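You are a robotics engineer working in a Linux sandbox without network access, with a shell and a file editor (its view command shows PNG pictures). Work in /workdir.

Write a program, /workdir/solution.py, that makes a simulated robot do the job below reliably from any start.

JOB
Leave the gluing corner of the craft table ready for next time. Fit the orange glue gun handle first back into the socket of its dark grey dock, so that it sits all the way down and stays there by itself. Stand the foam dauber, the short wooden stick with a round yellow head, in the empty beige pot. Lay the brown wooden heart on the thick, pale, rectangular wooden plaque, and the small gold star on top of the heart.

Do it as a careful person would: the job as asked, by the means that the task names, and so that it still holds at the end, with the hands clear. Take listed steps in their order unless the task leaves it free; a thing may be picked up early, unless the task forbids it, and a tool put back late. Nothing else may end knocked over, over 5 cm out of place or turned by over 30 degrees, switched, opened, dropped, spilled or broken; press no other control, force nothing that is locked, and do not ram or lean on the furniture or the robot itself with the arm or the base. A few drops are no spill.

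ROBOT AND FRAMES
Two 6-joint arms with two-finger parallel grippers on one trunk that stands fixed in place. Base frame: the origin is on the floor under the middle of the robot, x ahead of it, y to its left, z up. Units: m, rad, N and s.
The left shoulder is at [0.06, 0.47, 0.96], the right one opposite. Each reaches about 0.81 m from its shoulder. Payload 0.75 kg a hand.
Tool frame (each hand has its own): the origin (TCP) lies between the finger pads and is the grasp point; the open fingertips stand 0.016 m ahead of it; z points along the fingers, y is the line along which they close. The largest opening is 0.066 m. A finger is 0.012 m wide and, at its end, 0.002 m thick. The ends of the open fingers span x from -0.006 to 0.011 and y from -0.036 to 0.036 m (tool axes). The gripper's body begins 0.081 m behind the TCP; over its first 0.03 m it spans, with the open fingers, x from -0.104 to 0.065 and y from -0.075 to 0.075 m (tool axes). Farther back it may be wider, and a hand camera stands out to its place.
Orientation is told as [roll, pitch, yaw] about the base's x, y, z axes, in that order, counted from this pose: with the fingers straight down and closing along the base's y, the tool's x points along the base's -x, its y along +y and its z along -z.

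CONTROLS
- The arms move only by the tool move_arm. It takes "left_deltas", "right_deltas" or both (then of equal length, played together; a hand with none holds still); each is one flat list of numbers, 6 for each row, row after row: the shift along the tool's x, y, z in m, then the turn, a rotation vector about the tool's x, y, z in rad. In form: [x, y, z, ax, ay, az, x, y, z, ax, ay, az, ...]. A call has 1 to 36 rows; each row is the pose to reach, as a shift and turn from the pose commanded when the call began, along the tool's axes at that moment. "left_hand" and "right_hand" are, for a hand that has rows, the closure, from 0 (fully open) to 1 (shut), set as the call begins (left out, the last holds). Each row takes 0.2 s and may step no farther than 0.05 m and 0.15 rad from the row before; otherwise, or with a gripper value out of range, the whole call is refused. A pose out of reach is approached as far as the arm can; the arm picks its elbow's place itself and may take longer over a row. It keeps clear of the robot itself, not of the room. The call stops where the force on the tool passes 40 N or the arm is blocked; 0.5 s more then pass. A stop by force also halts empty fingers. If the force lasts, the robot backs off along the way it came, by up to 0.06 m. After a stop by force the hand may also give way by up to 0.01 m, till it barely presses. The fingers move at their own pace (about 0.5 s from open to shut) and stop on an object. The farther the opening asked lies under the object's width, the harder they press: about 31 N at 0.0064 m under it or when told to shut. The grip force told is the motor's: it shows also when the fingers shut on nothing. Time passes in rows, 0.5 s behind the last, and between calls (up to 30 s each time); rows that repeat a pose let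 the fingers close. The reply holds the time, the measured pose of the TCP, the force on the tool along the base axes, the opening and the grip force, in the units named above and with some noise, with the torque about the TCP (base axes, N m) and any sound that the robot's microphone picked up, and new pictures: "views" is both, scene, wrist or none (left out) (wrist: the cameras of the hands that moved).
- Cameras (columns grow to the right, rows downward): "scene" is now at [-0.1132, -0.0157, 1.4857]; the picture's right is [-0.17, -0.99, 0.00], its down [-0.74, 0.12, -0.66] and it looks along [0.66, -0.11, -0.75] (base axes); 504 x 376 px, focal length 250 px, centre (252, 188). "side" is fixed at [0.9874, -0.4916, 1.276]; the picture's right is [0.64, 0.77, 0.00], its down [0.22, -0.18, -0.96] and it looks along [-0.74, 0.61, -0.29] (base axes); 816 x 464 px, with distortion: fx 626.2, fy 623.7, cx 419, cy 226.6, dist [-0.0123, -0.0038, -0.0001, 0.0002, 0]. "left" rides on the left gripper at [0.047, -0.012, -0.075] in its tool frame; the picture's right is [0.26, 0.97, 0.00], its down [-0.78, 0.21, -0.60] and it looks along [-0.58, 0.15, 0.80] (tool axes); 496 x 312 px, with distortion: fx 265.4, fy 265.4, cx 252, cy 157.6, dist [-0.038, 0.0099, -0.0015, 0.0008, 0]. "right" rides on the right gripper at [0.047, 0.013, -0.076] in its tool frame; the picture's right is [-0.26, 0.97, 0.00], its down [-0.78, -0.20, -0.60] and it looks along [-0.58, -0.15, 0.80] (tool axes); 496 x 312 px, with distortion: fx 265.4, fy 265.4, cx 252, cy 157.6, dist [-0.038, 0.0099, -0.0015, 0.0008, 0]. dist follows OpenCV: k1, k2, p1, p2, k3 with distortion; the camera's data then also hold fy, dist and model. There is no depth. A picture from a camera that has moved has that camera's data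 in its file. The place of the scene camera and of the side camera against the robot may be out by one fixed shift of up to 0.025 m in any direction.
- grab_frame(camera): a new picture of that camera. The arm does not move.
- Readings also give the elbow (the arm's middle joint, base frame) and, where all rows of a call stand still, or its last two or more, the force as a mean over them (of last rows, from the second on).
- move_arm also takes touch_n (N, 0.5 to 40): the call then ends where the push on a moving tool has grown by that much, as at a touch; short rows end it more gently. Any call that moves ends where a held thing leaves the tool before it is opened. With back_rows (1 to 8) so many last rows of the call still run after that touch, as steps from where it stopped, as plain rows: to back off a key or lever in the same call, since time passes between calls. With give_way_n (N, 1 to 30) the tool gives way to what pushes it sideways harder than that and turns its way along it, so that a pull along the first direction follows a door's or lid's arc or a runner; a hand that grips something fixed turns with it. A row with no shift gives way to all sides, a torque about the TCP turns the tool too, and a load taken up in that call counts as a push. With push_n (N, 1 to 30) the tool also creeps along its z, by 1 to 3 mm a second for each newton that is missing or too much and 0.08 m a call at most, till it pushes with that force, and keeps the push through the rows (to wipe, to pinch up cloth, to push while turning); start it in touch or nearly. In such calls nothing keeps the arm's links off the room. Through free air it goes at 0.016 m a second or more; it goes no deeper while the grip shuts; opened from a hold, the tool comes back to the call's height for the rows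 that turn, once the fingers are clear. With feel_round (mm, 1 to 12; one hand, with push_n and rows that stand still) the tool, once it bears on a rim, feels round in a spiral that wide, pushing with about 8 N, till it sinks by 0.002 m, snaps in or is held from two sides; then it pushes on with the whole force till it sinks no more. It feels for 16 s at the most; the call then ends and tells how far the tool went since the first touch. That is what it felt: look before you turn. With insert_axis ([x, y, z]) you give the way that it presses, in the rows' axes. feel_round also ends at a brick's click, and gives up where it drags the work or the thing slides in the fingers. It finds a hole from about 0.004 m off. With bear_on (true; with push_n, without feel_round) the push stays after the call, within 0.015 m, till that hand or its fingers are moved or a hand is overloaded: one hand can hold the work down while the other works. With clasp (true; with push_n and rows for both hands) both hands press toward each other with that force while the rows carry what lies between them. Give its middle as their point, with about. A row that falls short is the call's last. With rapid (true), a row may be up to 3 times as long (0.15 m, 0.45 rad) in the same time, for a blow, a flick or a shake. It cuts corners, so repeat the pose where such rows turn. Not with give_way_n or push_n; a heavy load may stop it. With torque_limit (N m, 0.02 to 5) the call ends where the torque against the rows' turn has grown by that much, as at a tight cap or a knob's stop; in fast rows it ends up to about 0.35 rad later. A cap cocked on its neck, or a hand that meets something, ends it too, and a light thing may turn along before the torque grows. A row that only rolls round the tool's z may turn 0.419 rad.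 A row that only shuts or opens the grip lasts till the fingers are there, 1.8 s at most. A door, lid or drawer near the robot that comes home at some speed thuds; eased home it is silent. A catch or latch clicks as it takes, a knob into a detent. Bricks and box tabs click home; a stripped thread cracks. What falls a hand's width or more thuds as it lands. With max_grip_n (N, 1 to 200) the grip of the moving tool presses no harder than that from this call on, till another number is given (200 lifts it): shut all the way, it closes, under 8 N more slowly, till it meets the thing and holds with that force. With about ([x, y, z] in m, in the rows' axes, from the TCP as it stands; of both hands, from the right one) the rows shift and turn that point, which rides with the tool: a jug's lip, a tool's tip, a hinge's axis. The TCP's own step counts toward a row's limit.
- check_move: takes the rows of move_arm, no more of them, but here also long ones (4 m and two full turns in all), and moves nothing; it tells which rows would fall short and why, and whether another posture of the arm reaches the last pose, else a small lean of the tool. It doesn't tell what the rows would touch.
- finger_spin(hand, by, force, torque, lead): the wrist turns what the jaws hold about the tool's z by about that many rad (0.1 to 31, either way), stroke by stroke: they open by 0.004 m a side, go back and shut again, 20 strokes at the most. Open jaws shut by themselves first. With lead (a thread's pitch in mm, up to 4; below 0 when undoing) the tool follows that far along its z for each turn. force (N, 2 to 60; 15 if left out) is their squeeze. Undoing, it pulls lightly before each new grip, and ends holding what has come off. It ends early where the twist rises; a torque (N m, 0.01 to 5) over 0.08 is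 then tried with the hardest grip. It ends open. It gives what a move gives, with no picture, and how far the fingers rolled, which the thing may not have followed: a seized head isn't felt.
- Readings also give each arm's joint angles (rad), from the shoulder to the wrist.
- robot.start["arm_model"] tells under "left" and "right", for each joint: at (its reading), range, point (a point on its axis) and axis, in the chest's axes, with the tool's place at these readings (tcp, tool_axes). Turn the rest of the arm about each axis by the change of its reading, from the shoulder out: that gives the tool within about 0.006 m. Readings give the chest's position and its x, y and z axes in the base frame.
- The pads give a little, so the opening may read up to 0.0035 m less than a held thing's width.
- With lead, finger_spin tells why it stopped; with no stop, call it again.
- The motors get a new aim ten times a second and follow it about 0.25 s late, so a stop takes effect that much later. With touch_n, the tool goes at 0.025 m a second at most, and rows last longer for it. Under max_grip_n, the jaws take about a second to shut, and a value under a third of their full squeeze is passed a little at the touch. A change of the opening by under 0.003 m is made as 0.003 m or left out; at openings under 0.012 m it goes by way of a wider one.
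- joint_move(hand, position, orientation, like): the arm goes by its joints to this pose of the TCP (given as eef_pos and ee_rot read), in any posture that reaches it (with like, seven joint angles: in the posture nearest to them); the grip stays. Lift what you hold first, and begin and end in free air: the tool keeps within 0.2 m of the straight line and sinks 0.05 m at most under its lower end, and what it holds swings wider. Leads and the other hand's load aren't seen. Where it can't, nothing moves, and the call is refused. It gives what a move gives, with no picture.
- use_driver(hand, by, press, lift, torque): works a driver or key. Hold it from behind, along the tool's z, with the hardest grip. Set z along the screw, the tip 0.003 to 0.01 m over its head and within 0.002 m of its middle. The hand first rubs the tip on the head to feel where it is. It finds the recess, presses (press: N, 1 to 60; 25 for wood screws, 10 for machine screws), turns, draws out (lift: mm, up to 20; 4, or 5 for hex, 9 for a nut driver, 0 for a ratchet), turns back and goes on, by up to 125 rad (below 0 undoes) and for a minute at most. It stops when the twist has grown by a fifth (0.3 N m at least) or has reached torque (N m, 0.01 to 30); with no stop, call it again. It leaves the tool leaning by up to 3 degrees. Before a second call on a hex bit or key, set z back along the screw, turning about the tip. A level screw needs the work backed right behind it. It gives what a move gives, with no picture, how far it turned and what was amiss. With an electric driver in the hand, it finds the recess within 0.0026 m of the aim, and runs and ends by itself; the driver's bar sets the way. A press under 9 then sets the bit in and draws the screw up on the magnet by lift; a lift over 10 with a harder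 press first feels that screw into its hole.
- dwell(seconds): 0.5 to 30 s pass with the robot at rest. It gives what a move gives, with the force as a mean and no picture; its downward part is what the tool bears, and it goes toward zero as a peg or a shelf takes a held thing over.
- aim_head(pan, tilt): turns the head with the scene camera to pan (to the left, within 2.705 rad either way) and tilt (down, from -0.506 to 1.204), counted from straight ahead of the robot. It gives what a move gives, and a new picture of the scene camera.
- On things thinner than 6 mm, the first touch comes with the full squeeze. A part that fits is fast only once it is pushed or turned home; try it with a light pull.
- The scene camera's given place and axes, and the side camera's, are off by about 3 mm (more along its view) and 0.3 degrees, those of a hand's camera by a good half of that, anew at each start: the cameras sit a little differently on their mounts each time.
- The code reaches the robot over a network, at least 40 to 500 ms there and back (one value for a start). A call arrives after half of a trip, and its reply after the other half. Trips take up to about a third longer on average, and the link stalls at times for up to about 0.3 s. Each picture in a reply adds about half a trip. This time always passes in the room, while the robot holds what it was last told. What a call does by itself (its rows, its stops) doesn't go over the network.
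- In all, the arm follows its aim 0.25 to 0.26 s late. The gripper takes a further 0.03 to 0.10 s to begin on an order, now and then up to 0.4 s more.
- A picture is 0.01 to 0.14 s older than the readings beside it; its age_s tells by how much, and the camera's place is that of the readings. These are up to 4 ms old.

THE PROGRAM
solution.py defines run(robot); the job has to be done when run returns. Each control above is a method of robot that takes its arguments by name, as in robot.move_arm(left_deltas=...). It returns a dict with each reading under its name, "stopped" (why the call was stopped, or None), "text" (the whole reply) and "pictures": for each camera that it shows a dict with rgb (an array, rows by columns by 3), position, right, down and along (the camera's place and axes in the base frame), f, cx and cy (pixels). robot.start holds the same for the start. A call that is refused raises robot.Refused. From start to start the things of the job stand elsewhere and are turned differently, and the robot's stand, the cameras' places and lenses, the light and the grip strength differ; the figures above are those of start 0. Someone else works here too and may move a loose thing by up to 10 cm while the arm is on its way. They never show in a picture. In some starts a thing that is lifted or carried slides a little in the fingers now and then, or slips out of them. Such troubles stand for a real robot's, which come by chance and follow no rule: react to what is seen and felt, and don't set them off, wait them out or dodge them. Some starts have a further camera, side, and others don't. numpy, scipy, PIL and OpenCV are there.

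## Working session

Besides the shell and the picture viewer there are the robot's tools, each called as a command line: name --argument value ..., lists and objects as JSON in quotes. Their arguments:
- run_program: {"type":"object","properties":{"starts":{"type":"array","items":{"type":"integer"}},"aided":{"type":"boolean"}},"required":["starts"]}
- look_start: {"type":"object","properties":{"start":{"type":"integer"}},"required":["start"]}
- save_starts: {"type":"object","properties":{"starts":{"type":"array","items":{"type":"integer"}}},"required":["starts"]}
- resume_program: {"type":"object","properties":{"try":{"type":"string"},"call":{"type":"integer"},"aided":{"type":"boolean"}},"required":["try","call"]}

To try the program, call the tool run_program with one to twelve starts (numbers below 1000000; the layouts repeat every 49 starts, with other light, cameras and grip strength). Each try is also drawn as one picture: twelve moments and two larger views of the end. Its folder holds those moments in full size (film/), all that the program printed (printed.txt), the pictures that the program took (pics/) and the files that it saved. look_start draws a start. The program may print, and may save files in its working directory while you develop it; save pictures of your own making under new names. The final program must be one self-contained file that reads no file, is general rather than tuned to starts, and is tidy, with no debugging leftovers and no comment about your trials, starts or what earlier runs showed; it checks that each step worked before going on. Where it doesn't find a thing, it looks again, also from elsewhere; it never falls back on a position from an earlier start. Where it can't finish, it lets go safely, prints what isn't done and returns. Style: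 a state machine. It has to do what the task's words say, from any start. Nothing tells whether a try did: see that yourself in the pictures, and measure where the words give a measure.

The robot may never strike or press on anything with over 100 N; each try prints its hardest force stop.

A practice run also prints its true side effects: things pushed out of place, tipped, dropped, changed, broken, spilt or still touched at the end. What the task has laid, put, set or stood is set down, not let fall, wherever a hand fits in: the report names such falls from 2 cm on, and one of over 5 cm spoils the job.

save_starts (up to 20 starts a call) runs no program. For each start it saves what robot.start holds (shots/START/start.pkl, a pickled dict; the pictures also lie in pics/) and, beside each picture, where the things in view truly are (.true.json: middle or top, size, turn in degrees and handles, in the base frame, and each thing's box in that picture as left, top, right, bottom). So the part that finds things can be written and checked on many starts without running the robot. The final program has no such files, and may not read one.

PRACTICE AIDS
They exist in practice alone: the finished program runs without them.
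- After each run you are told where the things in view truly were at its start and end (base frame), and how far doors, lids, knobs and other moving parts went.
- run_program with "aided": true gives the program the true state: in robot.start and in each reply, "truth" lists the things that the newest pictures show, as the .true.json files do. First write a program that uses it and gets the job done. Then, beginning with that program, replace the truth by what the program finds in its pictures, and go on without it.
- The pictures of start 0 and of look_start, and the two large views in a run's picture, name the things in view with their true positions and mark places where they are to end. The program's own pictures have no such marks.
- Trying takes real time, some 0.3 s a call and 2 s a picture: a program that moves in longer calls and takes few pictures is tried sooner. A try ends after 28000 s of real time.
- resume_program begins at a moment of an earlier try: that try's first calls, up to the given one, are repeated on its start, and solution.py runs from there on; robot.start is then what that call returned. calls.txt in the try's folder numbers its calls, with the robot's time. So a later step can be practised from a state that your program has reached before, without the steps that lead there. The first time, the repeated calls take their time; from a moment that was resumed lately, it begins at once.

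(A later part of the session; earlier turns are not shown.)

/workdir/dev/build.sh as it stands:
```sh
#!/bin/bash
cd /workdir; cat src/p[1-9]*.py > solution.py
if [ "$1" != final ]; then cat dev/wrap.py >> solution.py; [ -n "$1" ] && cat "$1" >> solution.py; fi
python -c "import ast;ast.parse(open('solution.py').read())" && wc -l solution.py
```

```bash
cd /workdir; cat src/p3_pictures.py; sed -n 1,280p src/p4_world.py
```

```text
# ---------------------------------------------------------------------------------- pictures

ORIENTATIONS = 8


class View:
    """One picture as from a pinhole camera. World.prepare sets its pose and what the robot hides."""

    def __init__(self, camera, picture):
        self.camera = camera
        self.focal = np.array([picture['f'], picture.get('fy', picture['f'])], float)
        self.centre = np.array([picture['cx'], picture['cy']], float) - 0.5
        rgb = np.ascontiguousarray(picture['rgb'][..., :3])
        if 'dist' in picture:
            matrix = np.array([[self.focal[0], 0, self.centre[0]], [0, self.focal[1], self.centre[1]], [0, 0, 1]])
            rgb = cv2.undistort(rgb, matrix, np.array(picture['dist'], float))
        self.size = np.array(rgb.shape[1::-1])
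        self.rgb = cv2.GaussianBlur(rgb.astype(np.float32), (0, 0), 0.5)
        self.image = cv2.GaussianBlur(np.sqrt(rgb.astype(np.float32) / 255), (0, 0), 0.6)
        self.given = shift(picture['position'])
        axes = np.c_[picture['right'], picture['down'], picture['along']]
        self.given[:3, :3] = Rotation.from_matrix(axes).as_matrix()
        self.pose = self.given
        self.blocked = np.zeros(rgb.shape[:2], np.uint8)
        self.table_colour, self.grain = np.median(self.rgb, (0, 1)), 0.003
        self._maps = {}

    @property
    def eye(self):
        return self.pose[:3, 3]

    def local(self, points):
        return (points - self.eye) @ self.pose[:3, :3]

    def project(self, points):
        local = self.local(points)
        pixels = local[..., :2] / np.maximum(local[..., 2:], 0.005) * self.focal + self.centre
        return np.where(local[..., 2:] > 0.005, pixels, -999.0)

    def pixel_size(self, point):
        return max(self.local(point)[2], 0.03) / self.focal[0]

    def across(self, points, directions):
        """For edges: their normals in the picture, and how far they move along these per metre of shift."""
        local = self.local(points)
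        rates = np.eye(2, 3) - local[:, :2, None] / local[:, None, 2:] * Z
        rates = (rates * self.focal[:, None] / local[:, None, 2:]) @ self.pose[:3, :3].T
        normals = unit(np.einsum('nij,nj->ni', rates, directions))[:, ::-1] * (1, -1)
        return normals, np.einsum('ni,nij->nj', normals, rates)

    @staticmethod
    def at(image, pixels):
        if pixels.size == 0:
            return np.zeros(pixels.shape[:-1] + image.shape[2:])
        flat = pixels.astype(np.float32).reshape(len(pixels), -1, 2)
        values = cv2.remap(image, flat, None, cv2.INTER_LINEAR, borderMode=cv2.BORDER_REPLICATE)
        return values.reshape(pixels.shape[:-1] + image.shape[2:])

    def shows(self, points):
        """Which points fall into the picture and beside the robot."""
        pixels = self.project(points)
        columns, rows = np.clip(pixels + 0.5, 0, self.size - 1).astype(int).T
        return ((pixels > 3) & (pixels < self.size - 4)).all(1) & (self.blocked[rows, columns] == 0)

    def block(self, points, margin):
        """Marks the part of the picture that a convex body covers, with a margin in pixels."""
        pixels = self.project(points[self.local(points)[:, 2] > 0.008])
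        if len(pixels) > 2:
            hull = cv2.convexHull(np.round(pixels).astype(np.int32))
            cv2.fillConvexPoly(self.blocked, hull, 255)
            cv2.polylines(self.blocked, [hull], True, 255, int(2 * margin + 1))

    def fork(self):
        """A copy in which more can be blocked."""
        twin = copy.copy(self)
        twin.blocked, twin._maps = self.blocked.copy(), {}
        return twin

    def sample_table(self, points, earlier):
        """Takes the table's colour and the strength of its grain from points on it, or else from an earlier view."""
        pixels = self.project(points)
        if len(pixels) >= 40:
            colours = self.at(self.rgb, pixels)
            self.table_colour = np.median(colours[colours[:, 1] >= np.percentile(colours[:, 1], 30)], 0)
            step = self.at(self.image, pixels + 0.35) - self.at(self.image, pixels - 0.35)
            self.grain = float(np.clip(np.percentile(norm(step, axis=1), 35), 0.002, 0.008))
        elif earlier:
            self.table_colour, self.grain = earlier
        self._maps = {}
        return self.table_colour, self.grain

    def find_edges(self, pixels, normals, reach):
        """The offsets along the normals, and the strengths, of the likeliest edges within reach."""
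        steps = np.arange(-reach - 1, reach + 1.01, 0.5)
        lines = pixels[:, None] + steps[:, None] * normals[:, None]
        along = (normals[:, ::-1] * (1, -1))[:, None]
        profile = sum(self.at(self.image, lines + k * along) for k in (-1, 0, 1)) / 3
        slope = norm(profile[:, 2:] - profile[:, :-2], axis=2)
        before, middle, after, steps = slope[:, :-2], slope[:, 1:-1], slope[:, 2:], steps[2:-2]
        merit = (middle >= before) * (middle >= after) * np.sqrt(middle) * np.exp(-(steps / reach) ** 2)
        best = np.arange(len(pixels)), merit.argmax(1)
        bend = np.minimum(before[best] - 2 * middle[best] + after[best], -1e-6)
        offsets = steps[best[1]] + np.clip(0.25 * (before[best] - after[best]) / bend, -0.5, 0.5)
        return offsets, np.where(merit[best] > 0, middle[best], 0)

    def contrast(self, pixels, normals):
        """The steps in colour across the pixels."""
        return self.at(self.image, pixels + 1.5 * normals) - self.at(self.image, pixels - 1.5 * normals)

    def sureness(self, strengths):
        """From 0 to 1: how far edges of these strengths stand out from the grain."""
        return strengths ** 2 / (strengths ** 2 + (3 * self.grain) ** 2)

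    def _framed(self, maps, neutral):
        maps = np.where(self.blocked == 0, np.array(maps, np.float32), np.float32(neutral))
        maps[:, [0, -1], :] = maps[:, :, [0, -1]] = neutral
        return maps

    def edge_maps(self, tolerance):
        """For each orientation: how surely an edge lies within the tolerance (pixels) of each pixel."""
        if tolerance not in self._maps:
            dx, dy = (cv2.Sobel(self.image, cv2.CV_32F, k, 1 - k, scale=1 / 8) for k in (1, 0))
            angles = np.arange(ORIENTATIONS) * math.pi / ORIENTATIONS
            slopes = np.array([norm(dx * math.cos(a) + dy * math.sin(a), axis=2) for a in angles])
            slopes = np.maximum(slopes - 1.4 * np.roll(slopes, ORIENTATIONS // 2, 0), 0) * (self.blocked == 0)
            disc = cv2.getStructuringElement(cv2.MORPH_ELLIPSE, (2 * (tolerance // 2) + 1,) * 2)
            self._maps[tolerance] = self._framed(
                [cv2.GaussianBlur(cv2.dilate(s / (s + 4 * self.grain), disc), (0, 0), 0.3 + 0.35 * tolerance)
                 for s in slopes.astype(np.float32)], 0.15)
        return self._maps[tolerance]

    def colour_maps(self):
        """For each of COLOURS: how well each pixel fits it."""
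        if 'colours' not in self._maps:
            red, green, blue = np.log((self.rgb + 12) / (self.table_colour + 12)).transpose(2, 0, 1)
            measures = ((red, 0.15), (red - green, 0.05), (green - blue, 0.07))

            def fit(ranges):
                return np.exp(-sum(((value - np.clip(value, *bounds)) / soft) ** 2
                                   for (value, soft), bounds in zip(measures, ranges)))

            self._maps['colours'] = self._framed([np.max([*map(fit, looks)], 0) for looks in COLOURS.values()], 0.35)
        return self._maps['colours']

    def mean_of(self, maps, layers, points, offsets):
        """For each offset: the mean that the maps hold at the points shifted by it, each point in its own layer."""
        shifts = (offsets @ self.pose[:3, :3]).T.astype(np.float32)
        local = self.local(points).T.astype(np.float32)[:, None] + shifts[..., None]
        depth = np.maximum(local[2], np.float32(0.005))
        column, row = (np.clip(local[k] / depth * np.float32(self.focal[k]) + np.float32(self.centre[k] + 0.5),
                               0, self.size[k] - 1).astype(np.int32) for k in (0, 1))
        return maps.ravel()[(layers * self.size[1] + row) * self.size[0] + column].mean(1)

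    def colour_fit(self, spots, colours, offsets):
        """For each offset: how well the spots, shifted by it, show all of their colours."""
        fits = [self.mean_of(self.colour_maps(), colour, spots[colours == colour], offsets) for colour in set(colours)]
        return np.prod(fits, 0) ** (1 / len(fits))

    def edge_layers(self, points, directions):
        normals = self.across(points, directions)[0]
        return np.round(np.arctan2(normals[:, 1], normals[:, 0]) * ORIENTATIONS / math.pi).astype(int) % ORIENTATIONS

    def overlay(self, points, directions, span, most_roll):
        """The pixels at which edge samples fit best, with the picture shifted by up to span and somewhat rolled."""
        maps = np.pad(self.edge_maps(3), ((0, 0), (2 * span,) * 2, (2 * span,) * 2), constant_values=0.15)
        rolled, options = copy.copy(self), []
        for roll in np.linspace(-most_roll, most_roll, 9):
            rolled.pose = self.pose @ turn(roll * Z)
            pixels = rolled.project(points)
            starts = np.clip(np.round(pixels), -span, self.size + span - 1).astype(int) + span
            total = sum(maps[layer, row:row + 2 * span + 1, column:column + 2 * span + 1]
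                        for layer, (column, row) in zip(rolled.edge_layers(points, directions), starts))
            options.append((-total.max(), pixels + np.unravel_index(total.argmax(), total.shape)[::-1] - span))
        return cheaper(*options)[1]

    def match(self, name, pose, offsets, tolerance):
        """How well a thing fits the picture when its pose is shifted by each of the offsets."""
        shape = SHAPES[name]
        colour = self.colour_fit(apply(pose, shape.spot), shape.spot_colour, offsets)
        scores = np.zeros(len(offsets))
        likely = np.flatnonzero(colour > 0.42)
        tiles = np.floor(offsets[likely] / 0.12) @ (1, 100, 10000)
        for tile in np.unique(tiles):
            group = likely[tiles == tile]
            middle = offsets[group].mean(0)
            eye = apply(inv(pose), self.eye - middle)
            points, directions = shape.contour(eye)
            keep = np.flatnonzero(~shape.solids.hides(eye, points))
            if len(keep) < 8:
                continue
            keep = keep[::len(keep) // 70 + 1]
            points, directions = apply(pose, points[keep]), directions[keep] @ pose[:3, :3].T
            layers = self.edge_layers(points + middle, directions)
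            edges = self.mean_of(self.edge_maps(tolerance), layers, points, offsets[group])
            scores[group] = (0.15 + edges) * colour[group] ** (2 if name == 'star' else 0.7)
        return scores

    def candidates(self, name, poses, offsets, count):
        """The best-fitting distinct poses among all of the poses, each shifted by all of the offsets."""
        tolerance = int(np.clip(round(0.003 / self.pixel_size(poses[0][:3, 3] + offsets.mean(0))), 1, 7))
        found = []
        for pose in poses:
            scores = self.match(name, pose, offsets, tolerance)
            for _ in range(3):
                k = scores.argmax()
                if scores[k] > 0.2:
                    found.append((scores[k], shift(offsets[k]) @ pose))
                scores[norm(offsets - offsets[k], axis=1) < 0.012] = 0
        distinct = []
        for _, pose in sorted(found, key=lambda item: -item[0]):
            steps = [difference(pose, other) for other in distinct]
            if len(distinct) < count and all(norm(step[:3]) > 0.008 or norm(step[3:]) > 0.3 for step in steps):
                distinct.append(pose)
        return distinct


def resting_poses(name, height, rest):
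    """A thing that rests this way at the origin of a surface of this height, in all of its turns."""
    shape = SHAPES[name]
    period = 2 * math.pi if rest[2, 2] < 0.9 else 2 * math.pi / shape.symmetry if shape.symmetry else 0.01
    yaws = np.linspace(0, period, math.ceil(period * max(shape.extent, 0.03) / 0.006), endpoint=False)
    return [shift(height * Z) @ turn(yaw * Z) @ rest for yaw in yaws]


# ---------------------------------------------------------------------------------- the filter

BLOCKS = [(side, part) for side in SIDES for part in ('joints', 'flex', 'mount')] + ['scene', *SHAPES]
SLOT = {block: np.arange(6 * k, 6 * k + 6) for k, block in enumerate(BLOCKS)}
STATES = 6 * len(BLOCKS)
IDENTITY = np.eye(4)


def spread(shifts, degrees):
    """The covariance of a pose from its standard deviations."""
    return np.diag(np.r_[np.broadcast_to(shifts, 3), np.broadcast_to(degrees, 3) * DEG] ** 2)


FLEX = spread(0.0008, 0.2)
NEWLY_FOUND = spread((0.015, 0.015, 0.0004), (0.3, 0.3, 12))
TUMBLED = spread((0.015, 0.015, 0.008), 12)
SET_DOWN = spread((0.003, 0.003, 0.0015), (1.2, 1.2, 4))
IN_FINGERS = spread((0.002, 0.0008, 0.002), (2.5, 5, 2.5))

# The three edges of a finger that its own camera sees against the room.
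FINGER_EDGES = np.array([((0.0058, 0.0001, 0.0159), (0.0008, 0.0001, 0.0159)),
                         ((-0.0039, 0.0007, 0.0098), (-0.0176, 0.0045, -0.0289)),
                         ((0.0092, 0.0052, 0.0096), (0.0162, 0.0198, -0.0246))])


class Evidence(namedtuple('Evidence', 'share edges colour')):
    """The share of a thing's outline in view, and the shares of that and of its colours that a picture bears out."""

    @property
    def score(self):
        return self.edges * (0.55 + 0.45 * self.colour)

    def is_plain(self, name):
        """Whether it is beyond doubt; the table's grain and edges can mimic the star and the plaque."""
        if name == 'plaque':
            return self.share > 0.75 and self.edges * self.colour > 0.35
        return self.share > 0.5 and self.edges > (0.55 if name == 'star' else 0.45)


# Under the first score a thing is gone; over the second it is seen; over the third it is accepted at a new place.
SCORES = {'dock': (0.25, 0.40, 0.52), 'gun': (0.22, 0.38, 0.52), 'heart': (0.25, 0.42, 0.56), 'pot': (0.25, 0.42, 0.52),
          'dauber': (0.25, 0.42, 0.52), 'plaque': (0.20, 0.35, 0.48), 'star': (0.20, 0.36, 0.50)}


def read_pose(reply, side):
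    T = shift(reply[f'{side}_eef_pos'])
    T[:3, :3] = Rotation.from_euler('xyz', reply[f'{side}_ee_rot']).as_matrix()
    return T @ FINGERS_DOWN


class World:
    """The true poses of hands, cameras and things, as far as readings and pictures tell them.

    An arm's state is an offset for each joint, a small flex of the tool that fades as the arm moves,
    and the error of its camera's mount. A thing's state nudges a base pose, on the table or in a hand.
    """

    def __init__(self, start):
        self.x, self.P = np.zeros(STATES), np.zeros((STATES, STATES))
        self.base, self.holder, self.known, self.confirmed = {}, {}, set(), set()
        self.q, self.opening, self.table_look, self.sightings, self.overview = {}, {}, {}, {}, None
        self.reset('scene', spread(0.013, 0.4))
        for side in SIDES:
            self.reset((side, 'joints'), np.diag(np.radians([1.2, 0.8, 0.8, 3.2, 1.0, 3.0]) ** 2))
            self.reset((side, 'flex'), FLEX)
            self.reset((side, 'mount'), spread(0.0018, 0.25))
        self.read(start)
        self.mount = {side: inv(read_pose(start, side)) @ View(side, start['pictures'][side]).given for side in SIDES}

    def fork(self):
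        twin = copy.copy(self)
        for field in ('x', 'P', 'base', 'holder', 'known', 'sightings'):
            setattr(twin, field, getattr(self, field).copy())
        return twin

    def reset(self, block, covariance):
        slot = SLOT[block]
        self.x[slot] = self.P[slot] = self.P[:, slot] = 0
        self.loosen(block, covariance)

    def loosen(self, block, covariance):
        self.P[np.ix_(SLOT[block], SLOT[block])] += covariance

    def read(self, reply):
        """Takes in the arms' readings."""
        for side in SIDES:
            q = joint_angles(side, read_pose(reply, side))
            travel = norm(q - self.q.get(side, q))
            kept, flex = math.exp(-travel / 0.5), SLOT[side, 'flex']
            self.x[flex] *= kept
            self.P[flex] *= kept
            self.P[:, flex] *= kept
            self.loosen((side, 'flex'), (1 - kept ** 2) * FLEX)
            self.loosen((side, 'joints'), travel * (0.05 * DEG) ** 2 * np.eye(6))
            self.q[side], self.opening[side] = q, reply[f'{side}_grip_width']

    # Poses, at the present state or at another one.

    def joints(self, side):
        return self.q[side] + self.x[SLOT[side, 'joints']]

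    def tool(self, side, x=None):
        x = self.x if x is None else x
        return tool_pose(side, self.q[side] + x[SLOT[side, 'joints']]) @ nudge(IDENTITY, x[SLOT[side, 'flex']])

    def readings_for(self, side, tool):
        """The joint readings at which the tool truly has this pose."""
        unflexed = tool @ inv(nudge(IDENTITY, self.x[SLOT[side, 'flex']]))
        return joint_angles(side, unflexed) - self.x[SLOT[side, 'joints']]

    def camera(self, view, x):
        if view.camera == 'scene':
            return nudge(view.given, x[SLOT['scene']])
        side = view.camera
        return self.tool(side, x) @ nudge(inv(tool_pose(side, self.q[side])) @ view.given, x[SLOT[side, 'mount']])

    def in_hand(self, name):
        return nudge(self.base[name], self.x[SLOT[name]])

    def thing(self, name, x=None):
        x = self.x if x is None else x
        T = nudge(self.base[name], x[SLOT[name]])
        return self.tool(self.holder[name], x) @ T if name in self.holder else T

    def things(self, without=()):
        """The poses of the things that aren't held, also of those that have gone missing from there."""
        return {name: self.thing(name) for name in self.base if name not in without and name not in self.holder}

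    def is_mapped(self):
        """Whether the places of all the tall things are sure."""
        return all(self.is_sure(name) for name, shape in SHAPES.items() if shape.height > 0.05)

    def is_sure(self, name):
        return name in self.holder or name in self.known & self.confirmed

    def arm(self, side, with_load=False):
        load = [(SHAPES[name].solids, self.thing(name)) for name in self.holder if self.holder[name] == side]
        return arm_parts(side, self.joints(side), self.opening[side]) + (load if with_load else [])

    def jacobian(self, pose_at, blocks):
        J, here = np.zeros((6, STATES)), pose_at(self.x)
        for k in np.concatenate([SLOT[block] for block in blocks if block in SLOT]):
            x = self.x.copy()
            x[k] += 1e-4
            J[:, k] = difference(pose_at(x), here) / 1e-4
        return J

    def thing_jacobian(self, name):
        side = self.holder.get(name)
        return self.jacobian(lambda x: self.thing(name, x), [name, (side, 'joints'), (side, 'flex')])

    def camera_jacobian(self, view):
        blocks = [view.camera] + [(view.camera, part) for part in ('joints', 'flex', 'mount')]
        return self.jacobian(lambda x: self.camera(view, x), blocks)

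    # What happens to things.

    def put(self, name, pose, covariance):
        self.holder.pop(name, None)
        self.base[name] = pose
        self.known.add(name)
        self.sightings[name] = []
        self.reset(name, covariance)

    def vouch(self, view, name):
        """Confirms a thing that shows plainly; one that has lookalikes must do so from two directions."""
        if self.evidence(view, name).is_plain(name):
            direction, earlier = unit(self.thing(name)[:3, 3] - view.eye), self.sightings[name]
            if SHAPES[name].lookalikes:
                self.sightings[name] = [*earlier, direction]
            if not SHAPES[name].lookalikes or any(direction @ other < math.cos(30 * DEG) for other in earlier):
                self.confirmed.add(name)

    def hold(self, name, side, in_hand):
        self.put(name, in_hand, np.zeros((6, 6)))
        self.holder[name] = side
        self.may_slide(name, 1.0)

    def may_slide(self, name, scale):
        """Allows for a held thing having shifted or turned about the fingertips."""
        lever = np.eye(6)
        lever[:3, 3:] = np.cross(np.eye(3), self.in_hand(name)[:3, 3] - PAD).T
        self.loosen(name, scale ** 2 * lever @ IN_FINGERS @ lever.T)

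    # Pictures.

    def prepare(self, view):
        """Sets a view's pose, masks the robot in it and samples the table's colour."""
        view.pose = self.camera(view, self.x)
        view.blocked[:] = 0
        for side in SIDES:
            doubt = math.sqrt(self.P[(SLOT[side, 'joints'][3],) * 2]) * 0.3 + 0.006
            parts = self.arm(side)
            if side == view.camera:
                parts = [(FINGER_BODY, T) for T in finger_poses(self.tool(side), self.opening[side])]
                doubt = 0.0012 + 2 * math.sqrt(self.P[(SLOT[side, 'mount'][0],) * 2])
            for body, T in parts:
                for frame in body.frames:
                    view.block(apply(T, frame), min(doubt / view.pixel_size(T[:3, 3]), 30))
        table = self.table_points(0.012, 0.012)
        table = table[self.unhidden(view, table)]
        self.table_look[view.camera] = view.sample_table(table, self.table_look.get(view.camera))

    def table_points(self, step, margin):
        """Points on the free part of the table's corner, or all over the work area while the dock is unknown."""
        points = grid(*WORK_AREA, step) + TABLE * Z
        if 'dock' not in self.known:
            return points
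        local = apply(inv(self.thing('dock')), points)
        return points[(CORNER.gaps(local) < -margin) & (FITTINGS.gaps(local) > margin)]

    def unhidden(self, view, points, owner=None, margin=-0.0008):
        """Which points of a thing, or of the table, show. A held thing is near the camera and gets a wider margin."""
        shown = view.shows(points)
        for name in self.known:
            T = inv(self.thing(name))
            grown = -0.0008 if name == owner else max(margin, 0.003) if self.holder.get(name) == view.camera else margin
            if shown.any():
                shown[shown] = ~SHAPES[name].solids.hides(apply(T, view.eye), apply(T, points[shown]), grown)
        return shown

    def outline(self, view, name):
        """A thing's visible edge samples, in its own frame, and their share of all that could show from there."""
        T, shape = self.thing(name), SHAPES[name]
        eye = apply(inv(T), view.eye)
        points, directions = shape.contour(eye)
        shown, covered = self.unhidden(view, apply(T, points), name), shape.solids.hides(eye, points)
        if CONTAINER.get(name) in self.known:
            into = inv(self.thing(CONTAINER[name])) @ T
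            if norm(into[:2, 3]) < 0.03 and into[2, 2] > 0.9:
                container, inside = SHAPES[CONTAINER[name]], apply(into, points)
                covered |= container.solids.hides(apply(into, eye), inside) | (inside[:, 2] < container.height)
                shown &= ~covered
        return points[shown], directions[shown], shown.sum() / max((~covered).sum(), 1)

    def evidence(self, view, name):
        T, shape = self.thing(name), SHAPES[name]
        points, directions, share = self.outline(view, name)
        if len(points) < 8:
            return Evidence(0.0, 0.0, 0.0)
        upper, points, directions = points[:, 2] > shape.height / 2, apply(T, points), directions @ T[:3, :3].T
        offsets, strengths = view.find_edges(view.project(points), view.across(points, directions)[0], 2)
        tolerance = max(0.9, 0.0008 / view.pixel_size(points.mean(0)))
        edges = np.mean(view.sureness(strengths) * np.exp(-(offsets / tolerance) ** 4))
        spots = apply(T, shape.spot)
        shown = self.unhidden(view, spots + unit(view.eye - spots) * shape.spot_depth[:, None], name)
        shown &= np.bincount(shape.spot_colour, shown)[shape.spot_colour] > 1
        colour = view.colour_fit(spots[shown], shape.spot_colour[shown], np.zeros((1, 3)))[0] if shown.any() else 0.6
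        if shape.face is not None and upper.any():
            colour *= self.clarity(view, name, points[upper], directions[upper])
        return Evidence(share, edges, colour)

    def clarity(self, view, name, points, directions):
        """From 0 to 1: how far stretches of a thing's upper outline stand out from the unevenness of its face.

        The face is taken without its blurred border, and without what lies on it and the shadow around that.
        """
        T, face = self.thing(name), SHAPES[name].face
        blur, sight = 3 * view.pixel_size(T[:3, 3]), unit(view.eye - T[:3, 3]) @ T[:3, :2]
        face = apply(T, face[(abs(face[:, :2]) + blur / np.sqrt(1 - sight ** 2) < face[:, :2].max(0) + 0.003).all(1)])
        pixels = view.project(face[self.unhidden(view, face, name, blur + 0.009)])
        if len(pixels) < 20:
            return 0.6
        uneven = np.percentile([norm(view.contrast(pixels, axis), axis=1) for axis in np.eye(2)], 98)
        stretches = view.project(points[:, None] + np.linspace(-0.012, 0.012, 5)[:, None] * directions[:, None])
        steps = norm(np.median(view.contrast(stretches, view.across(points, directions)[0][:, None]), 1), axis=1)
        return np.mean(steps ** 2 / (steps ** 2 + (0.6 * uneven + 0.005) ** 2))

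    def is_gone(self, view, name, share=0.6):
        """Whether a thing is plainly missing from a view that should show this share of it."""
        evidence = self.evidence(view, name)
        return evidence.share > share and evidence.score < SCORES[name][0]

    def correct(self, prior, J, errors, weights, scale):
        """One robust step from the present state toward the measured errors; returns the information used."""
        step = np.zeros(STATES)
        for _ in range(4):
            weighted = J.T * (weights / (1 + ((errors - J @ step) / scale) ** 2) ** 2)
            information = weighted @ J
            step = np.linalg.solve(np.eye(STATES) + self.P @ information, self.P @ weighted @ errors + prior - self.x)
```

```bash
cd /workdir; sed -n 281,540p src/p4_world.py; cat src/p6_motion.py
```

```text
        self.x = self.x + step
        return information

    def settle_on(self, information):
        self.P = np.linalg.solve(np.eye(STATES) + self.P @ information, self.P)
        self.P = (self.P + self.P.T) / 2

    @staticmethod
    def edge_rows(view, points, directions, pose, pose_jacobian, camera_jacobian):
        """Pixels and normals of edge samples given in a moving frame, and how the state shifts them."""
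        points = apply(pose, points)
        normals, rates = view.across(points, directions @ pose[:3, :3].T)
        J = (np.c_[rates, np.cross(points - pose[:3, 3], rates)] @ pose_jacobian
             - np.c_[rates, np.cross(points - view.eye, rates)] @ camera_jacobian)
        return view.project(points), normals, J

    def fit(self, view, names, reaches, prior=None):
        """Updates the state from the edges of these things, seeking them within ever smaller reaches."""
        prior = self.x.copy() if prior is None else prior
        camera, moves = self.camera_jacobian(view), {name: self.thing_jacobian(name) for name in names}
        information = np.zeros((STATES, STATES))
        for count, reach in enumerate(reaches):
            view.pose = self.camera(view, self.x)
            if count % 3 == 0:
                outlines = {name: self.outline(view, name)[:2] for name in names}
            rows = [self.edge_rows(view, *outlines[name], self.thing(name), moves[name], camera) for name in names]
            if sum(len(row[0]) for row in rows) < 8:
                break
            pixels, normals, J = (np.concatenate(column) for column in zip(*rows))
            offsets, strengths = view.find_edges(pixels, normals, reach)
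            information = self.correct(prior, J, offsets, 0.6 * view.sureness(strengths), 0.4 + 0.3 * reach)
        self.settle_on(information)
        view.pose = self.camera(view, self.x)

    def fit_fingers(self, view):
        """Finds where a hand's camera sits from the edges of the open fingers."""
        side, prior = view.camera, self.x.copy()
        points = np.concatenate([np.linspace(a, b, count) for (a, b), count in zip(FINGER_EDGES, (4, 12, 12))])
        directions = np.repeat(unit(FINGER_EDGES[:, 1] - FINGER_EDGES[:, 0]), (4, 12, 12), 0)
        camera = self.camera_jacobian(view)
        moves = self.jacobian(lambda x: self.tool(side, x), [(side, 'joints'), (side, 'flex')])
        for reach in (14, 10, 7, 5, 3, 3):
            view.pose = self.camera(view, self.x)
            rows = [self.edge_rows(view, apply(T, points), directions @ T[:3, :3].T, self.tool(side), moves, camera)
                    for T in finger_poses(IDENTITY, self.opening[side])]
            pixels, normals, J = (np.concatenate(column) for column in zip(*rows))
            offsets = view.find_edges(pixels, normals, reach)[0]
            beside = [view.at(view.image, pixels + (offsets + d)[:, None] * normals).max(1) for d in (-4, 4)]
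            clear = ((np.minimum(*beside) < 0.5) & (np.maximum(*beside) > 0.62)
                     & ((pixels > 8) & (pixels < view.size - 8)).all(1))
            information = self.correct(prior, J, offsets, 0.6 * clear, reach / 3)
        self.settle_on(information)

    def align(self, view, names):
        """Where the camera's pose is much in doubt, brings the outlines of the things roughly onto the picture."""
        camera, prior = self.camera_jacobian(view), self.x.copy()
        outlines = [(name, *self.outline(view, name)[:2], self.thing_jacobian(name)) for name in names]
        outlines = [outline for outline in outlines if len(outline[1])]
        if not outlines:
            return

        def rows():
            """Two rows for each sample, one for either direction in the picture."""
            found = []
            for axis, (name, samples, _, moves) in itertools.product(view.pose[:3, :2].T, outlines):
                T = self.thing(name)
                found.append(self.edge_rows(view, samples, 0 * samples + axis @ T[:3, :3], T, moves, camera))
            return [np.concatenate(column) for column in zip(*found)]

        J = rows()[2]
        doubt = np.sqrt(np.median(((J @ self.P) * J).sum(1)))
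        if doubt < 2.5:
            return
        points = np.vstack([apply(self.thing(name), samples) for name, samples, _, _ in outlines])
        directions = np.vstack([along @ self.thing(name)[:3, :3].T for name, _, along, _ in outlines])
        fitting = view.overlay(points, directions, int(min(3.5 * doubt + 4, 75)), min(0.8 * doubt, 8) * DEG)
        for _ in range(3):
            pixels, normals, J = rows()
            self.correct(prior, J, ((np.vstack([fitting] * 2) - pixels) * normals).sum(1), 4.0 / len(J), 1e3)
            view.pose = self.camera(view, self.x)

    def track(self, view):
        """Refines the state from the known things in a view; returns those that it bears out."""
        names = sorted(name for name in self.known if self.outline(view, name)[2] > 0.15)
        start = self.fork()
        start.align(view, sorted(self.known - set(self.holder)))
        for _ in range(3):
            guess = start.fork()
            guess.fit(view, names, (6, 5, 4, 3, 2.5, 2, 2), self.x)
            seen = [name for name in names if guess.evidence(view, name).score > SCORES[name][1]]
            if seen == names or not seen:
                break
            names = seen
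        if seen:
            self.x, self.P = guess.x, guess.P
        view.pose = self.camera(view, self.x)
        return set(seen)

    def borne_out(self, views, name):
        """The score of a held thing over several views, each counting by how much of the thing it shows.

        A flat thing lies in the hand's shadow, so that its colour tells little and its edges count twice.
        """
        for view in views:
            view.pose = self.camera(view, self.x)
        found = [self.evidence(view, name) for view in views]
        scores = [evidence.edges ** 2 if SHAPES[name].is_flat else evidence.score for evidence in found]
        shares = [evidence.share for evidence in found]
        return np.dot(shares, scores) / max(sum(shares), 0.3)

    def fit_afresh(self, view, name, doubt):
        """Fits a thing whose outline may be off by this distance."""
        reach = np.clip(doubt / view.pixel_size(self.thing(name)[:3, 3]), 2, 10)
        self.fit(view, [name], np.linspace(reach, 2, round(doubt / 0.00067)))

    def guesses(self, view, name, poses, covariance, needed):
        """The states that result from fitting a thing at each of the poses, with their merits, if they score as needed.

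        A thing that has been seen from close by is likelier to be where it was.
        """
        for pose in poses:
            guess = self.fork()
            guess.put(name, pose, covariance)
            guess.fit_afresh(view, name, 0.008 if covariance is TUMBLED else 0.004)
            evidence = guess.evidence(view, name)
            view.pose = self.camera(view, self.x)
            score = evidence.score - 0.07 * (covariance is TUMBLED)
            stays = name in self.confirmed and is_near(guess.thing(name), self.thing(name), 0.012, 15 * DEG)
            shown = evidence.colour > 0.45 and evidence.share > 0.5 - 0.25 * stays
            if shown and score > needed and not guess.overlaps(name):
                yield score + 0.12 * stays, guess

    def adopt(self, guesses):
        """Goes over to the guess of most merit; returns whether there is one."""
        if guesses:
            vars(self).update(vars(max(guesses, key=lambda option: option[0])[1]))
        return bool(guesses)

    def overlaps(self, name):
        """Whether a thing would be in the table or off its edge, or in another thing that is not made to take it."""
        points = apply(self.thing(name), SHAPES[name].solids.points)
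        if 'dock' in self.known and (apply(inv(self.thing('dock')), points.mean(0))[:2] > TABLE_EDGES).any():
            return True
        others = [other for other in self.known - set(self.holder) - {name}
                  if name != CONTAINER.get(other) and other != CONTAINER.get(name)]
        return (points[:, 2].min() < TABLE - 0.008
                or any(SHAPES[other].solids.gap(apply(inv(self.thing(other)), points)) < -0.004 for other in others))

    def unexplained(self, view, name, bearer, height):
        """The view without the edges of table and other things, or anything that covers a flat one at this height."""
        view = view.fork()
        for rim in TABLE_RIMS if 'dock' in self.known else ():
            view.block(apply(self.thing('dock'), rim), 3)
        for other in self.known - {name}:
            T, shape = self.thing(other), SHAPES[other]
            higher = apply(T, shape.solids.corners)[:, 2].max() > height + 0.002
            if SHAPES[name].is_flat and higher and other != bearer and SUPPORT.get(other) != name:
                for frame in shape.solids.frames:
                    view.block(apply(T, frame), 1.5)
            elif not other == bearer == CONTAINER.get(name):
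                points, directions, _ = self.outline(view, other)
                for point, direction in zip(points, directions):
                    view.block(apply(T, point + np.outer((-0.004, 0, 0.004), direction)), 1.5)
        return view

    def search(self, view, name, near=None, fallen=False):
        """Seeks a thing on the table, all over its corner or near a point, and on the things that can bear it."""
        shape, places = SHAPES[name], grid(*WORK_AREA, 0.004) + TABLE * Z
        if name != 'dock':
            places = self.table_points(0.003 if name == 'star' else 0.004, 0.008)
        if near is not None:
            places = places[norm(places[:, :2] - near[:2], axis=1) < 0.15]
        places = places[view.shows(places + shape.height / 2 * Z)] - TABLE * Z
        surfaces = [(None, TABLE, places, NEWLY_FOUND)]
        for other, height in BEARERS.get(name, ()):
            if other in self.known and other not in self.holder:
                T = self.thing(other)
                below = apply(inv(T), places + (T[2, 3] + height - 0.002) * Z)
                gaps = SHAPES[other].solids.gaps(below)
                surfaces.append((other, T[2, 3] + height, places[gaps < 0], NEWLY_FOUND))
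                if fallen and shape.is_flat:
                    leaning = places[(gaps > -0.004) & (gaps < shape.extent)]
                    surfaces.append((other, T[2, 3] + 0.6 * height, leaning, TUMBLED))
        if fallen and not shape.is_flat:
            surfaces.append((None, TABLE + 0.008, places, TUMBLED))
        guesses, needed = [], SCORES[name][2]
        if name in self.known:
            needed = max(needed, self.evidence(view, name).score + 0.12)
            poses = [self.thing(name) @ step for step in [IDENTITY, *shape.lookalikes]]
            guesses += self.guesses(view, name, poses, NEWLY_FOUND, needed)
        for bearer, height, places, covariance in surfaces:
            if len(places):
                rest_of_view = self.unexplained(view, name, bearer, height)
                for rest in shape.rests + shape.props * (bearer is None) if fallen else [IDENTITY]:
                    poses = rest_of_view.candidates(name, resting_poses(name, height, rest), places, 4 if bearer else 7)
                    poses += [pose @ step for pose in poses[:2] for step in shape.lookalikes]
                    guesses += self.guesses(rest_of_view, name, poses, covariance, needed)
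        found = self.adopt(guesses)
        view.pose = self.camera(view, self.x)
        return found

    def search_in_hand(self, views, name):
        """Seeks a held thing that has slid along the fingers or turned between them, in views taken together."""
        side, before = self.holder[name], self.thing(name)
        pivot, own_axis = self.tool(side) @ shift(PAD), self.in_hand(name)[:3, 2 if SHAPES[name].is_flat else 0]
        poses = [pivot @ turn(pitch * DEG * Y) @ turn(roll * DEG * own_axis) @ inv(pivot) @ before
                 for pitch in range(-42, 43, 3) for roll in range(-21, 22, 3)]
        slides = grid((-0.021, -0.021), (0.021, 0.021), 0.003) @ pivot[:3, [0, 2, 1]].T
        needed, guesses = max(self.borne_out(views, name) + 0.08, SCORES[name][1]), []
        best_view = views[0] if self.outline(views[0], name)[2] > 0.3 and not SHAPES[name].is_flat else views[-1]
        for pose in [before, *best_view.candidates(name, poses, slides, 10)]:
            guess = self.fork()
            guess.hold(name, side, inv(self.tool(side)) @ pose)
            guess.may_slide(name, 1.5)
            for view in views:
                guess.fit_afresh(view, name, 0.007)
            step = difference(guess.thing(name), before)
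            merit = guess.borne_out(views, name) - 0.8 * norm(step[:3]) - 0.05 * norm(step[3:])
            guesses += [(merit, guess)] * bool(merit > needed)
        return self.adopt(guesses)

    def check_hold(self, views, name):
        """Whether the views, the hand's own last, bear out how a thing is held, if need be after a search."""
        enough = 0.72 if SHAPES[name].is_flat else 0.59
        for _ in range(2):
            if self.borne_out(views, name) > enough or not self.search_in_hand(views, name):
                break
        return self.borne_out(views, name) > SCORES[name][2]

    def see(self, view, wanted, fallen=()):
        """Takes in a picture; returns the things seen. Wanted things, and those that are gone, are sought in it."""
        side = view.camera
        if side in SIDES and self.opening[side] > 0.05 and side not in self.holder.values():
            if self.P[(SLOT[side, 'mount'][0],) * 2] > 0.0003 ** 2:
                self.fit_fingers(view)
        for name in self.known - set(self.holder):
            self.loosen(name, spread((0.0002, 0.0002, 0), (0, 0, 0.1)))
        self.prepare(view)
        seen = self.track(view)
        for name in [name for name in SHAPES if name not in self.holder]:
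            doubtful, near = name in wanted, None
            if name in self.known:
                evidence = self.evidence(view, name)
                doubtful = evidence.share > 0.25 if name in wanted else self.is_gone(view, name)
                if name in seen:
                    unsure = name in fallen or name not in self.confirmed
                    doubtful &= evidence.score < (0.7 if unsure else 0.55 if SHAPES[name].lookalikes else 0)
                near = self.thing(name)[:3, 3] if name in self.confirmed | seen else None
            if doubtful and self.search(view, name, near, name in fallen):
                seen.add(name)
        if side == 'scene' and not self.holder:
            self.overview = view
        return seen

    def bare_spots(self, name):
        """Where a thing may be put for a while: where it is, and where the overview shows nothing unknown."""
        view, around = self.overview, np.vstack([0.02 * circle(Z, 6), 0.04 * circle(Z, 12)])
        places = self.table_points(0.025, 0.04)
        bare = view.mean_of(view.colour_maps(), list(COLOURS).index('pale'), around, places)
        return [np.r_[self.thing(name)[:2, 3], TABLE], *places[bare > 0.6]]
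# ---------------------------------------------------------------------------------- moving

FAST, GENTLE, SLOW = 0.036, 0.016, 0.006                  # metres a row
GUN_SAG = np.array([0, 0.011, 0.0015, 0, 0.001, 0])       # of the joints under the gun's weight


class Setback(Exception):
    """A step didn't go as planned."""


class Lag:
    """How far each joint's reading trails its command: by a sag, and by friction against the way it last turned."""

    def __init__(self):
        friction = np.array([0.003, 0.019, 0.007, 0.003, 0.005, 0.004])
        self.mean = np.c_[[0, 0.008, 0, 0, 0.002, 0], friction]
        self.P = np.array([np.diag([0.006, 0.3 * play]) ** 2 for play in friction])
        self.heading = np.zeros(6)

    def at(self, heading):
        return self.mean[:, 0] - heading * self.mean[:, 1]

    def learn(self, lag, wanted, moved):
        """Takes in the lag after a move; a joint that has stuck has more friction than its lag shows."""
        stuck = (abs(wanted) > 0.002) & (moved / np.where(wanted, wanted, 1) < 0.3)
        self.P[:, 0, 0] += 0.0015 ** 2 + (0.02 * norm(wanted)) ** 2
        H = np.c_[np.ones(6), -self.heading]
        PH = np.einsum('jab,jb->ja', self.P, H)
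        gain = PH / ((H * PH).sum(1) + np.where(abs(wanted) > 0.002, 0.002, 0.01) ** 2)[:, None]
        self.mean += gain * (lag - 0.003 * stuck * self.heading - self.at(self.heading))[:, None]
        self.mean[:, 1] = np.clip(self.mean[:, 1], 0, 0.03)
        self.P -= gain[:, :, None] * PH[:, None, :]


def by_turns(start, path):
    """Shoulder and elbow of a stretched arm take turns in a short move in which they would work against each other."""
    shoulder, elbow = (path[-1] - start)[1:3]
    if path[-1][2] > STRETCHED or shoulder * elbow >= 0 or abs(elbow) > 0.12 or norm(path[-1] - start) > 0.25:
        return path
    raised = start + min(shoulder, 0) * np.array([0, 1, 0, 0, -1, 0]) + min(elbow, 0) * np.array([0, 0, 1, 0, -1, 0])
    slack = 0.004 * np.array([0, -1, -1, 0, 2, 0])
    return joint_path([start, start + slack, raised + slack, raised, path[-1]], 0.004)


class Driver:
    """Moves the arms to true poses, making up for the sag and the friction of their joints."""

    def __init__(self, robot, world):
        self.robot, self.world = robot, world
        self.aim = {side: world.q[side].copy() for side in SIDES}
        self.lag = {side: Lag() for side in SIDES}

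    def call(self, control, **arguments):
        try:
            reply = getattr(self.robot, control)(**arguments)
        except self.robot.Refused as refusal:
            raise Setback(f'{control} was refused: {refusal}') from refusal
        if 'left_eef_pos' in reply:
            self.world.read(reply)
        return reply

    def picture(self, camera):
        """A picture together with fresh readings."""
        side = camera if camera in SIDES else next(iter(self.world.holder.values()), 'left')
        reply = self.send(side, [self.aim[side]], views='wrist' if camera in SIDES else 'scene')
        return View(camera, reply['pictures'][camera])

    def send(self, side, aims, **options):
        """One call that commands these joint angles, a row for each."""
        origin = inv(tool_pose(side, self.aim[side]))
        rows = [difference(origin @ tool_pose(side, q), IDENTITY) for q in aims]
        reply = self.call('move_arm', **{f'{side}_deltas': np.ravel(rows).tolist()}, **options)
        self.aim[side] = aims[-1]
        trouble = reply['stopped'] or ('out of reach' in reply['text'] and 'out of reach')
        if trouble:
            self.aim[side], self.lag[side] = self.world.q[side].copy(), Lag()
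            raise Setback(f'the {side} arm was stopped: {trouble}')
        for name, holder in self.world.holder.items():
            if f'{holder}_hand' not in options and self.world.opening[holder] < GRASPS[name].widths[0]:
                raise Setback(f'the {name} has slipped out')
        return reply

    def follow(self, side, path, pace, learn=True, **options):
        """Moves the joint readings along a finely spaced path, easing in and out."""
        lag, start, sag = self.lag[side], self.world.q[side], GUN_SAG * (self.world.holder.get('gun') == side)
        path, aims = by_turns(start, path), [self.aim[side]]
        for before, q in zip([start, *path], path):
            lag.heading = np.clip(lag.heading + (q - before) / 0.002, -1, 1)
            aims.append(q - sag - lag.at(lag.heading))
        poses = [tool_pose(side, q) for q in aims]
        steps = np.array([difference(a, b) for a, b in zip(poses[1:], poses)])
        effort = np.maximum(norm(steps[:, :3], axis=1) / pace, norm(steps[:, 3:], axis=1) / min(4 * pace, 0.115))
        marks = np.r_[0, np.cumsum(effort + 1e-9)]
        paces = np.minimum(np.convolve(np.ones(math.ceil(marks[-1])), [0.3, 0.4, 0.3]), 1)
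        times = np.cumsum(paces) / paces.sum() * marks[-1]
        rows = np.array([np.interp(times, marks, column) for column in np.transpose(aims)]).T
        rows = np.vstack([rows, rows[-1], rows[-1]])
        for chunk in np.array_split(rows, math.ceil(len(rows) / 24)):
            self.send(side, chunk, **options)
        if learn:
            lag.learn(self.world.q[side] - self.aim[side] - sag, path[-1] - start, self.world.q[side] - start)

    def travel(self, side, goal, **options):
        """Goes by a free route to true joint angles."""
        world = self.world
        clutter = Clutter(world, side)
        vias = find_route(clutter, world.joints(side), goal, world.opening[side] if clutter.held else OPEN)
        if vias is None:
            raise Setback(f'there is no free way for the {side} arm')
        path = joint_path(vias, 0.02) + world.q[side] - world.joints(side)
        play = 0.5 * self.lag[side].mean[:, 1]
        for k in reversed(range(len(path) - 1)):   # a joint can't follow reversals that are small against its friction
            path[k] = np.clip(path[k + 1], path[k] - play, path[k] + play)
        self.follow(side, path, 0.7 * FAST if clutter.held else FAST, **options)

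    def slide(self, side, target, pace, **options):
        """Goes in a straight line to a true tool pose, as far as the joints allow."""
        start = self.world.tool(side)
        step = difference(target, start)
        count = int(max(norm(step[:3]) / 0.005, norm(step[3:]) / 0.03)) + 1
        poses = np.array([nudge(start, step * (k + 1) / count) for k in range(count)])
        limits = JOINT_LIMITS + [[-0.14], [0.14]]
        self.follow(side, np.clip(self.world.readings_for(side, poses), *limits), pace, **options)

    def arrive(self, side, target, pace, sideways, upright, point=PAD, **options):
        """Slides to a pose and corrects until a point of the tool is within both tolerances; returns what it is off."""
        if not np.isfinite(strain(side, target, 0.11)):
            raise Setback(f'the {side} arm would be overstretched')
        heights = []
        for _ in range(4):
            self.slide(side, target, pace, **options)
            error = apply(self.world.tool(side), point) - apply(target, point)
            heights.append(error[2])
            if norm(error[:2]) < sideways and abs(error[2]) < upright:
                break
            if min(heights) > 0.005 and sum(heights[1:]) > 0.013:
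                self.lag[side] = Lag()
                raise Setback(f'the {side} hand is held up by something under it')
            pace, options = SLOW, {}
        return error

    def set_fingers(self, side, opening, force=200):
        self.send(side, [self.aim[side]] * 5, **{f'{side}_hand': float(1 - opening / OPEN)}, max_grip_n=force)

    def park(self, side):
        if norm(self.world.q[side] - PARKED) > 0.2:
            self.travel(side, PARKED, learn=False, **{f'{side}_hand': 0.0})
```

```bash
cd /workdir; cat dev/lg.sh; for r in runs/035_*; do echo "== $r"; tail -3 $r/printed.txt | cut -c1-200; grep -c . $r/printed.txt; wc -l < $r/calls.txt; done; ls runs/035_start139
```

```text
#!/bin/bash
# lg.sh RUN from to [keep-regex]
awk -v a=$2 -v b=$3 '{n=$1+0; if (n>0) cur=n; if (cur>=a && cur<=b) print}' /workdir/runs/$1*/log.txt | python -c "
import sys,re
keep='${4:-^$}'
for l in sys.stdin:
    l=re.sub(r' \|([a-z]{3})(\??)[^|\n]*?(?= \||$)',lambda m:m.group(0) if re.search(keep,m.group(1)) else '',l.rstrip())
    print(re.sub(r' +',' ',l)[:200])"
== runs/035_start139
The gluing corner is ready.
calls 149 real 515s
2
149
== runs/035_start140
The gluing corner is ready.
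calls 214 real 687s
2
214
== runs/035_start161
GRIP: the fingers have shut to 0.020 m, which does not fit the star
The gluing corner is ready.
calls 191 real 581s
3
191
== runs/035_start172
The gluing corner is ready.
calls 189 real 634s
2
189
== runs/035_start180
The gluing corner is ready.
calls 179 real 619s
2
179
== runs/035_start183
GRIP: the right arm was stopped: stopped in row 7 (right hand): the held thing left the tool; the commanded pose is now the measured one
The gluing corner is ready.
calls 218 real 720s
4
218
== runs/035_start188
GRIP: the right arm was stopped: stopped in row 9 (right hand): the held thing left the tool; the commanded pose is now the measured one
The gluing corner is ready.
calls 166 real 511s
3
166
== runs/035_start189
The gluing corner is ready.
calls 194 real 594s
2
194
calls.txt
ev.pkl
film
film.png
log.txt
pics
printed.txt
solution.py
```

```bash
cd /workdir; dev/build.sh final; cp solution.py /tmp/final_b.py; awk 'length>120' solution.py | wc -l; grep -nE "open\(|pickle|truth|imwrite|\.save|start ?[0-9]|TODO|debug|trial|earlier run" solution.py; grep -n "print(" solution.py; python -m pyflakes solution.py 2>&1 | head; time python -c "import solution"
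```

```text
2434 solution.py
0
1967:            print(f'{action.__name__}: {setback}')
2430:        print('Not done: ' + '; '.join(undone) + '.' if undone else 'The gluing corner is ready.')
python3.13: No module named pyflakes
real	0m2.036s
user	0m2.143s
sys	0m0.040s
```

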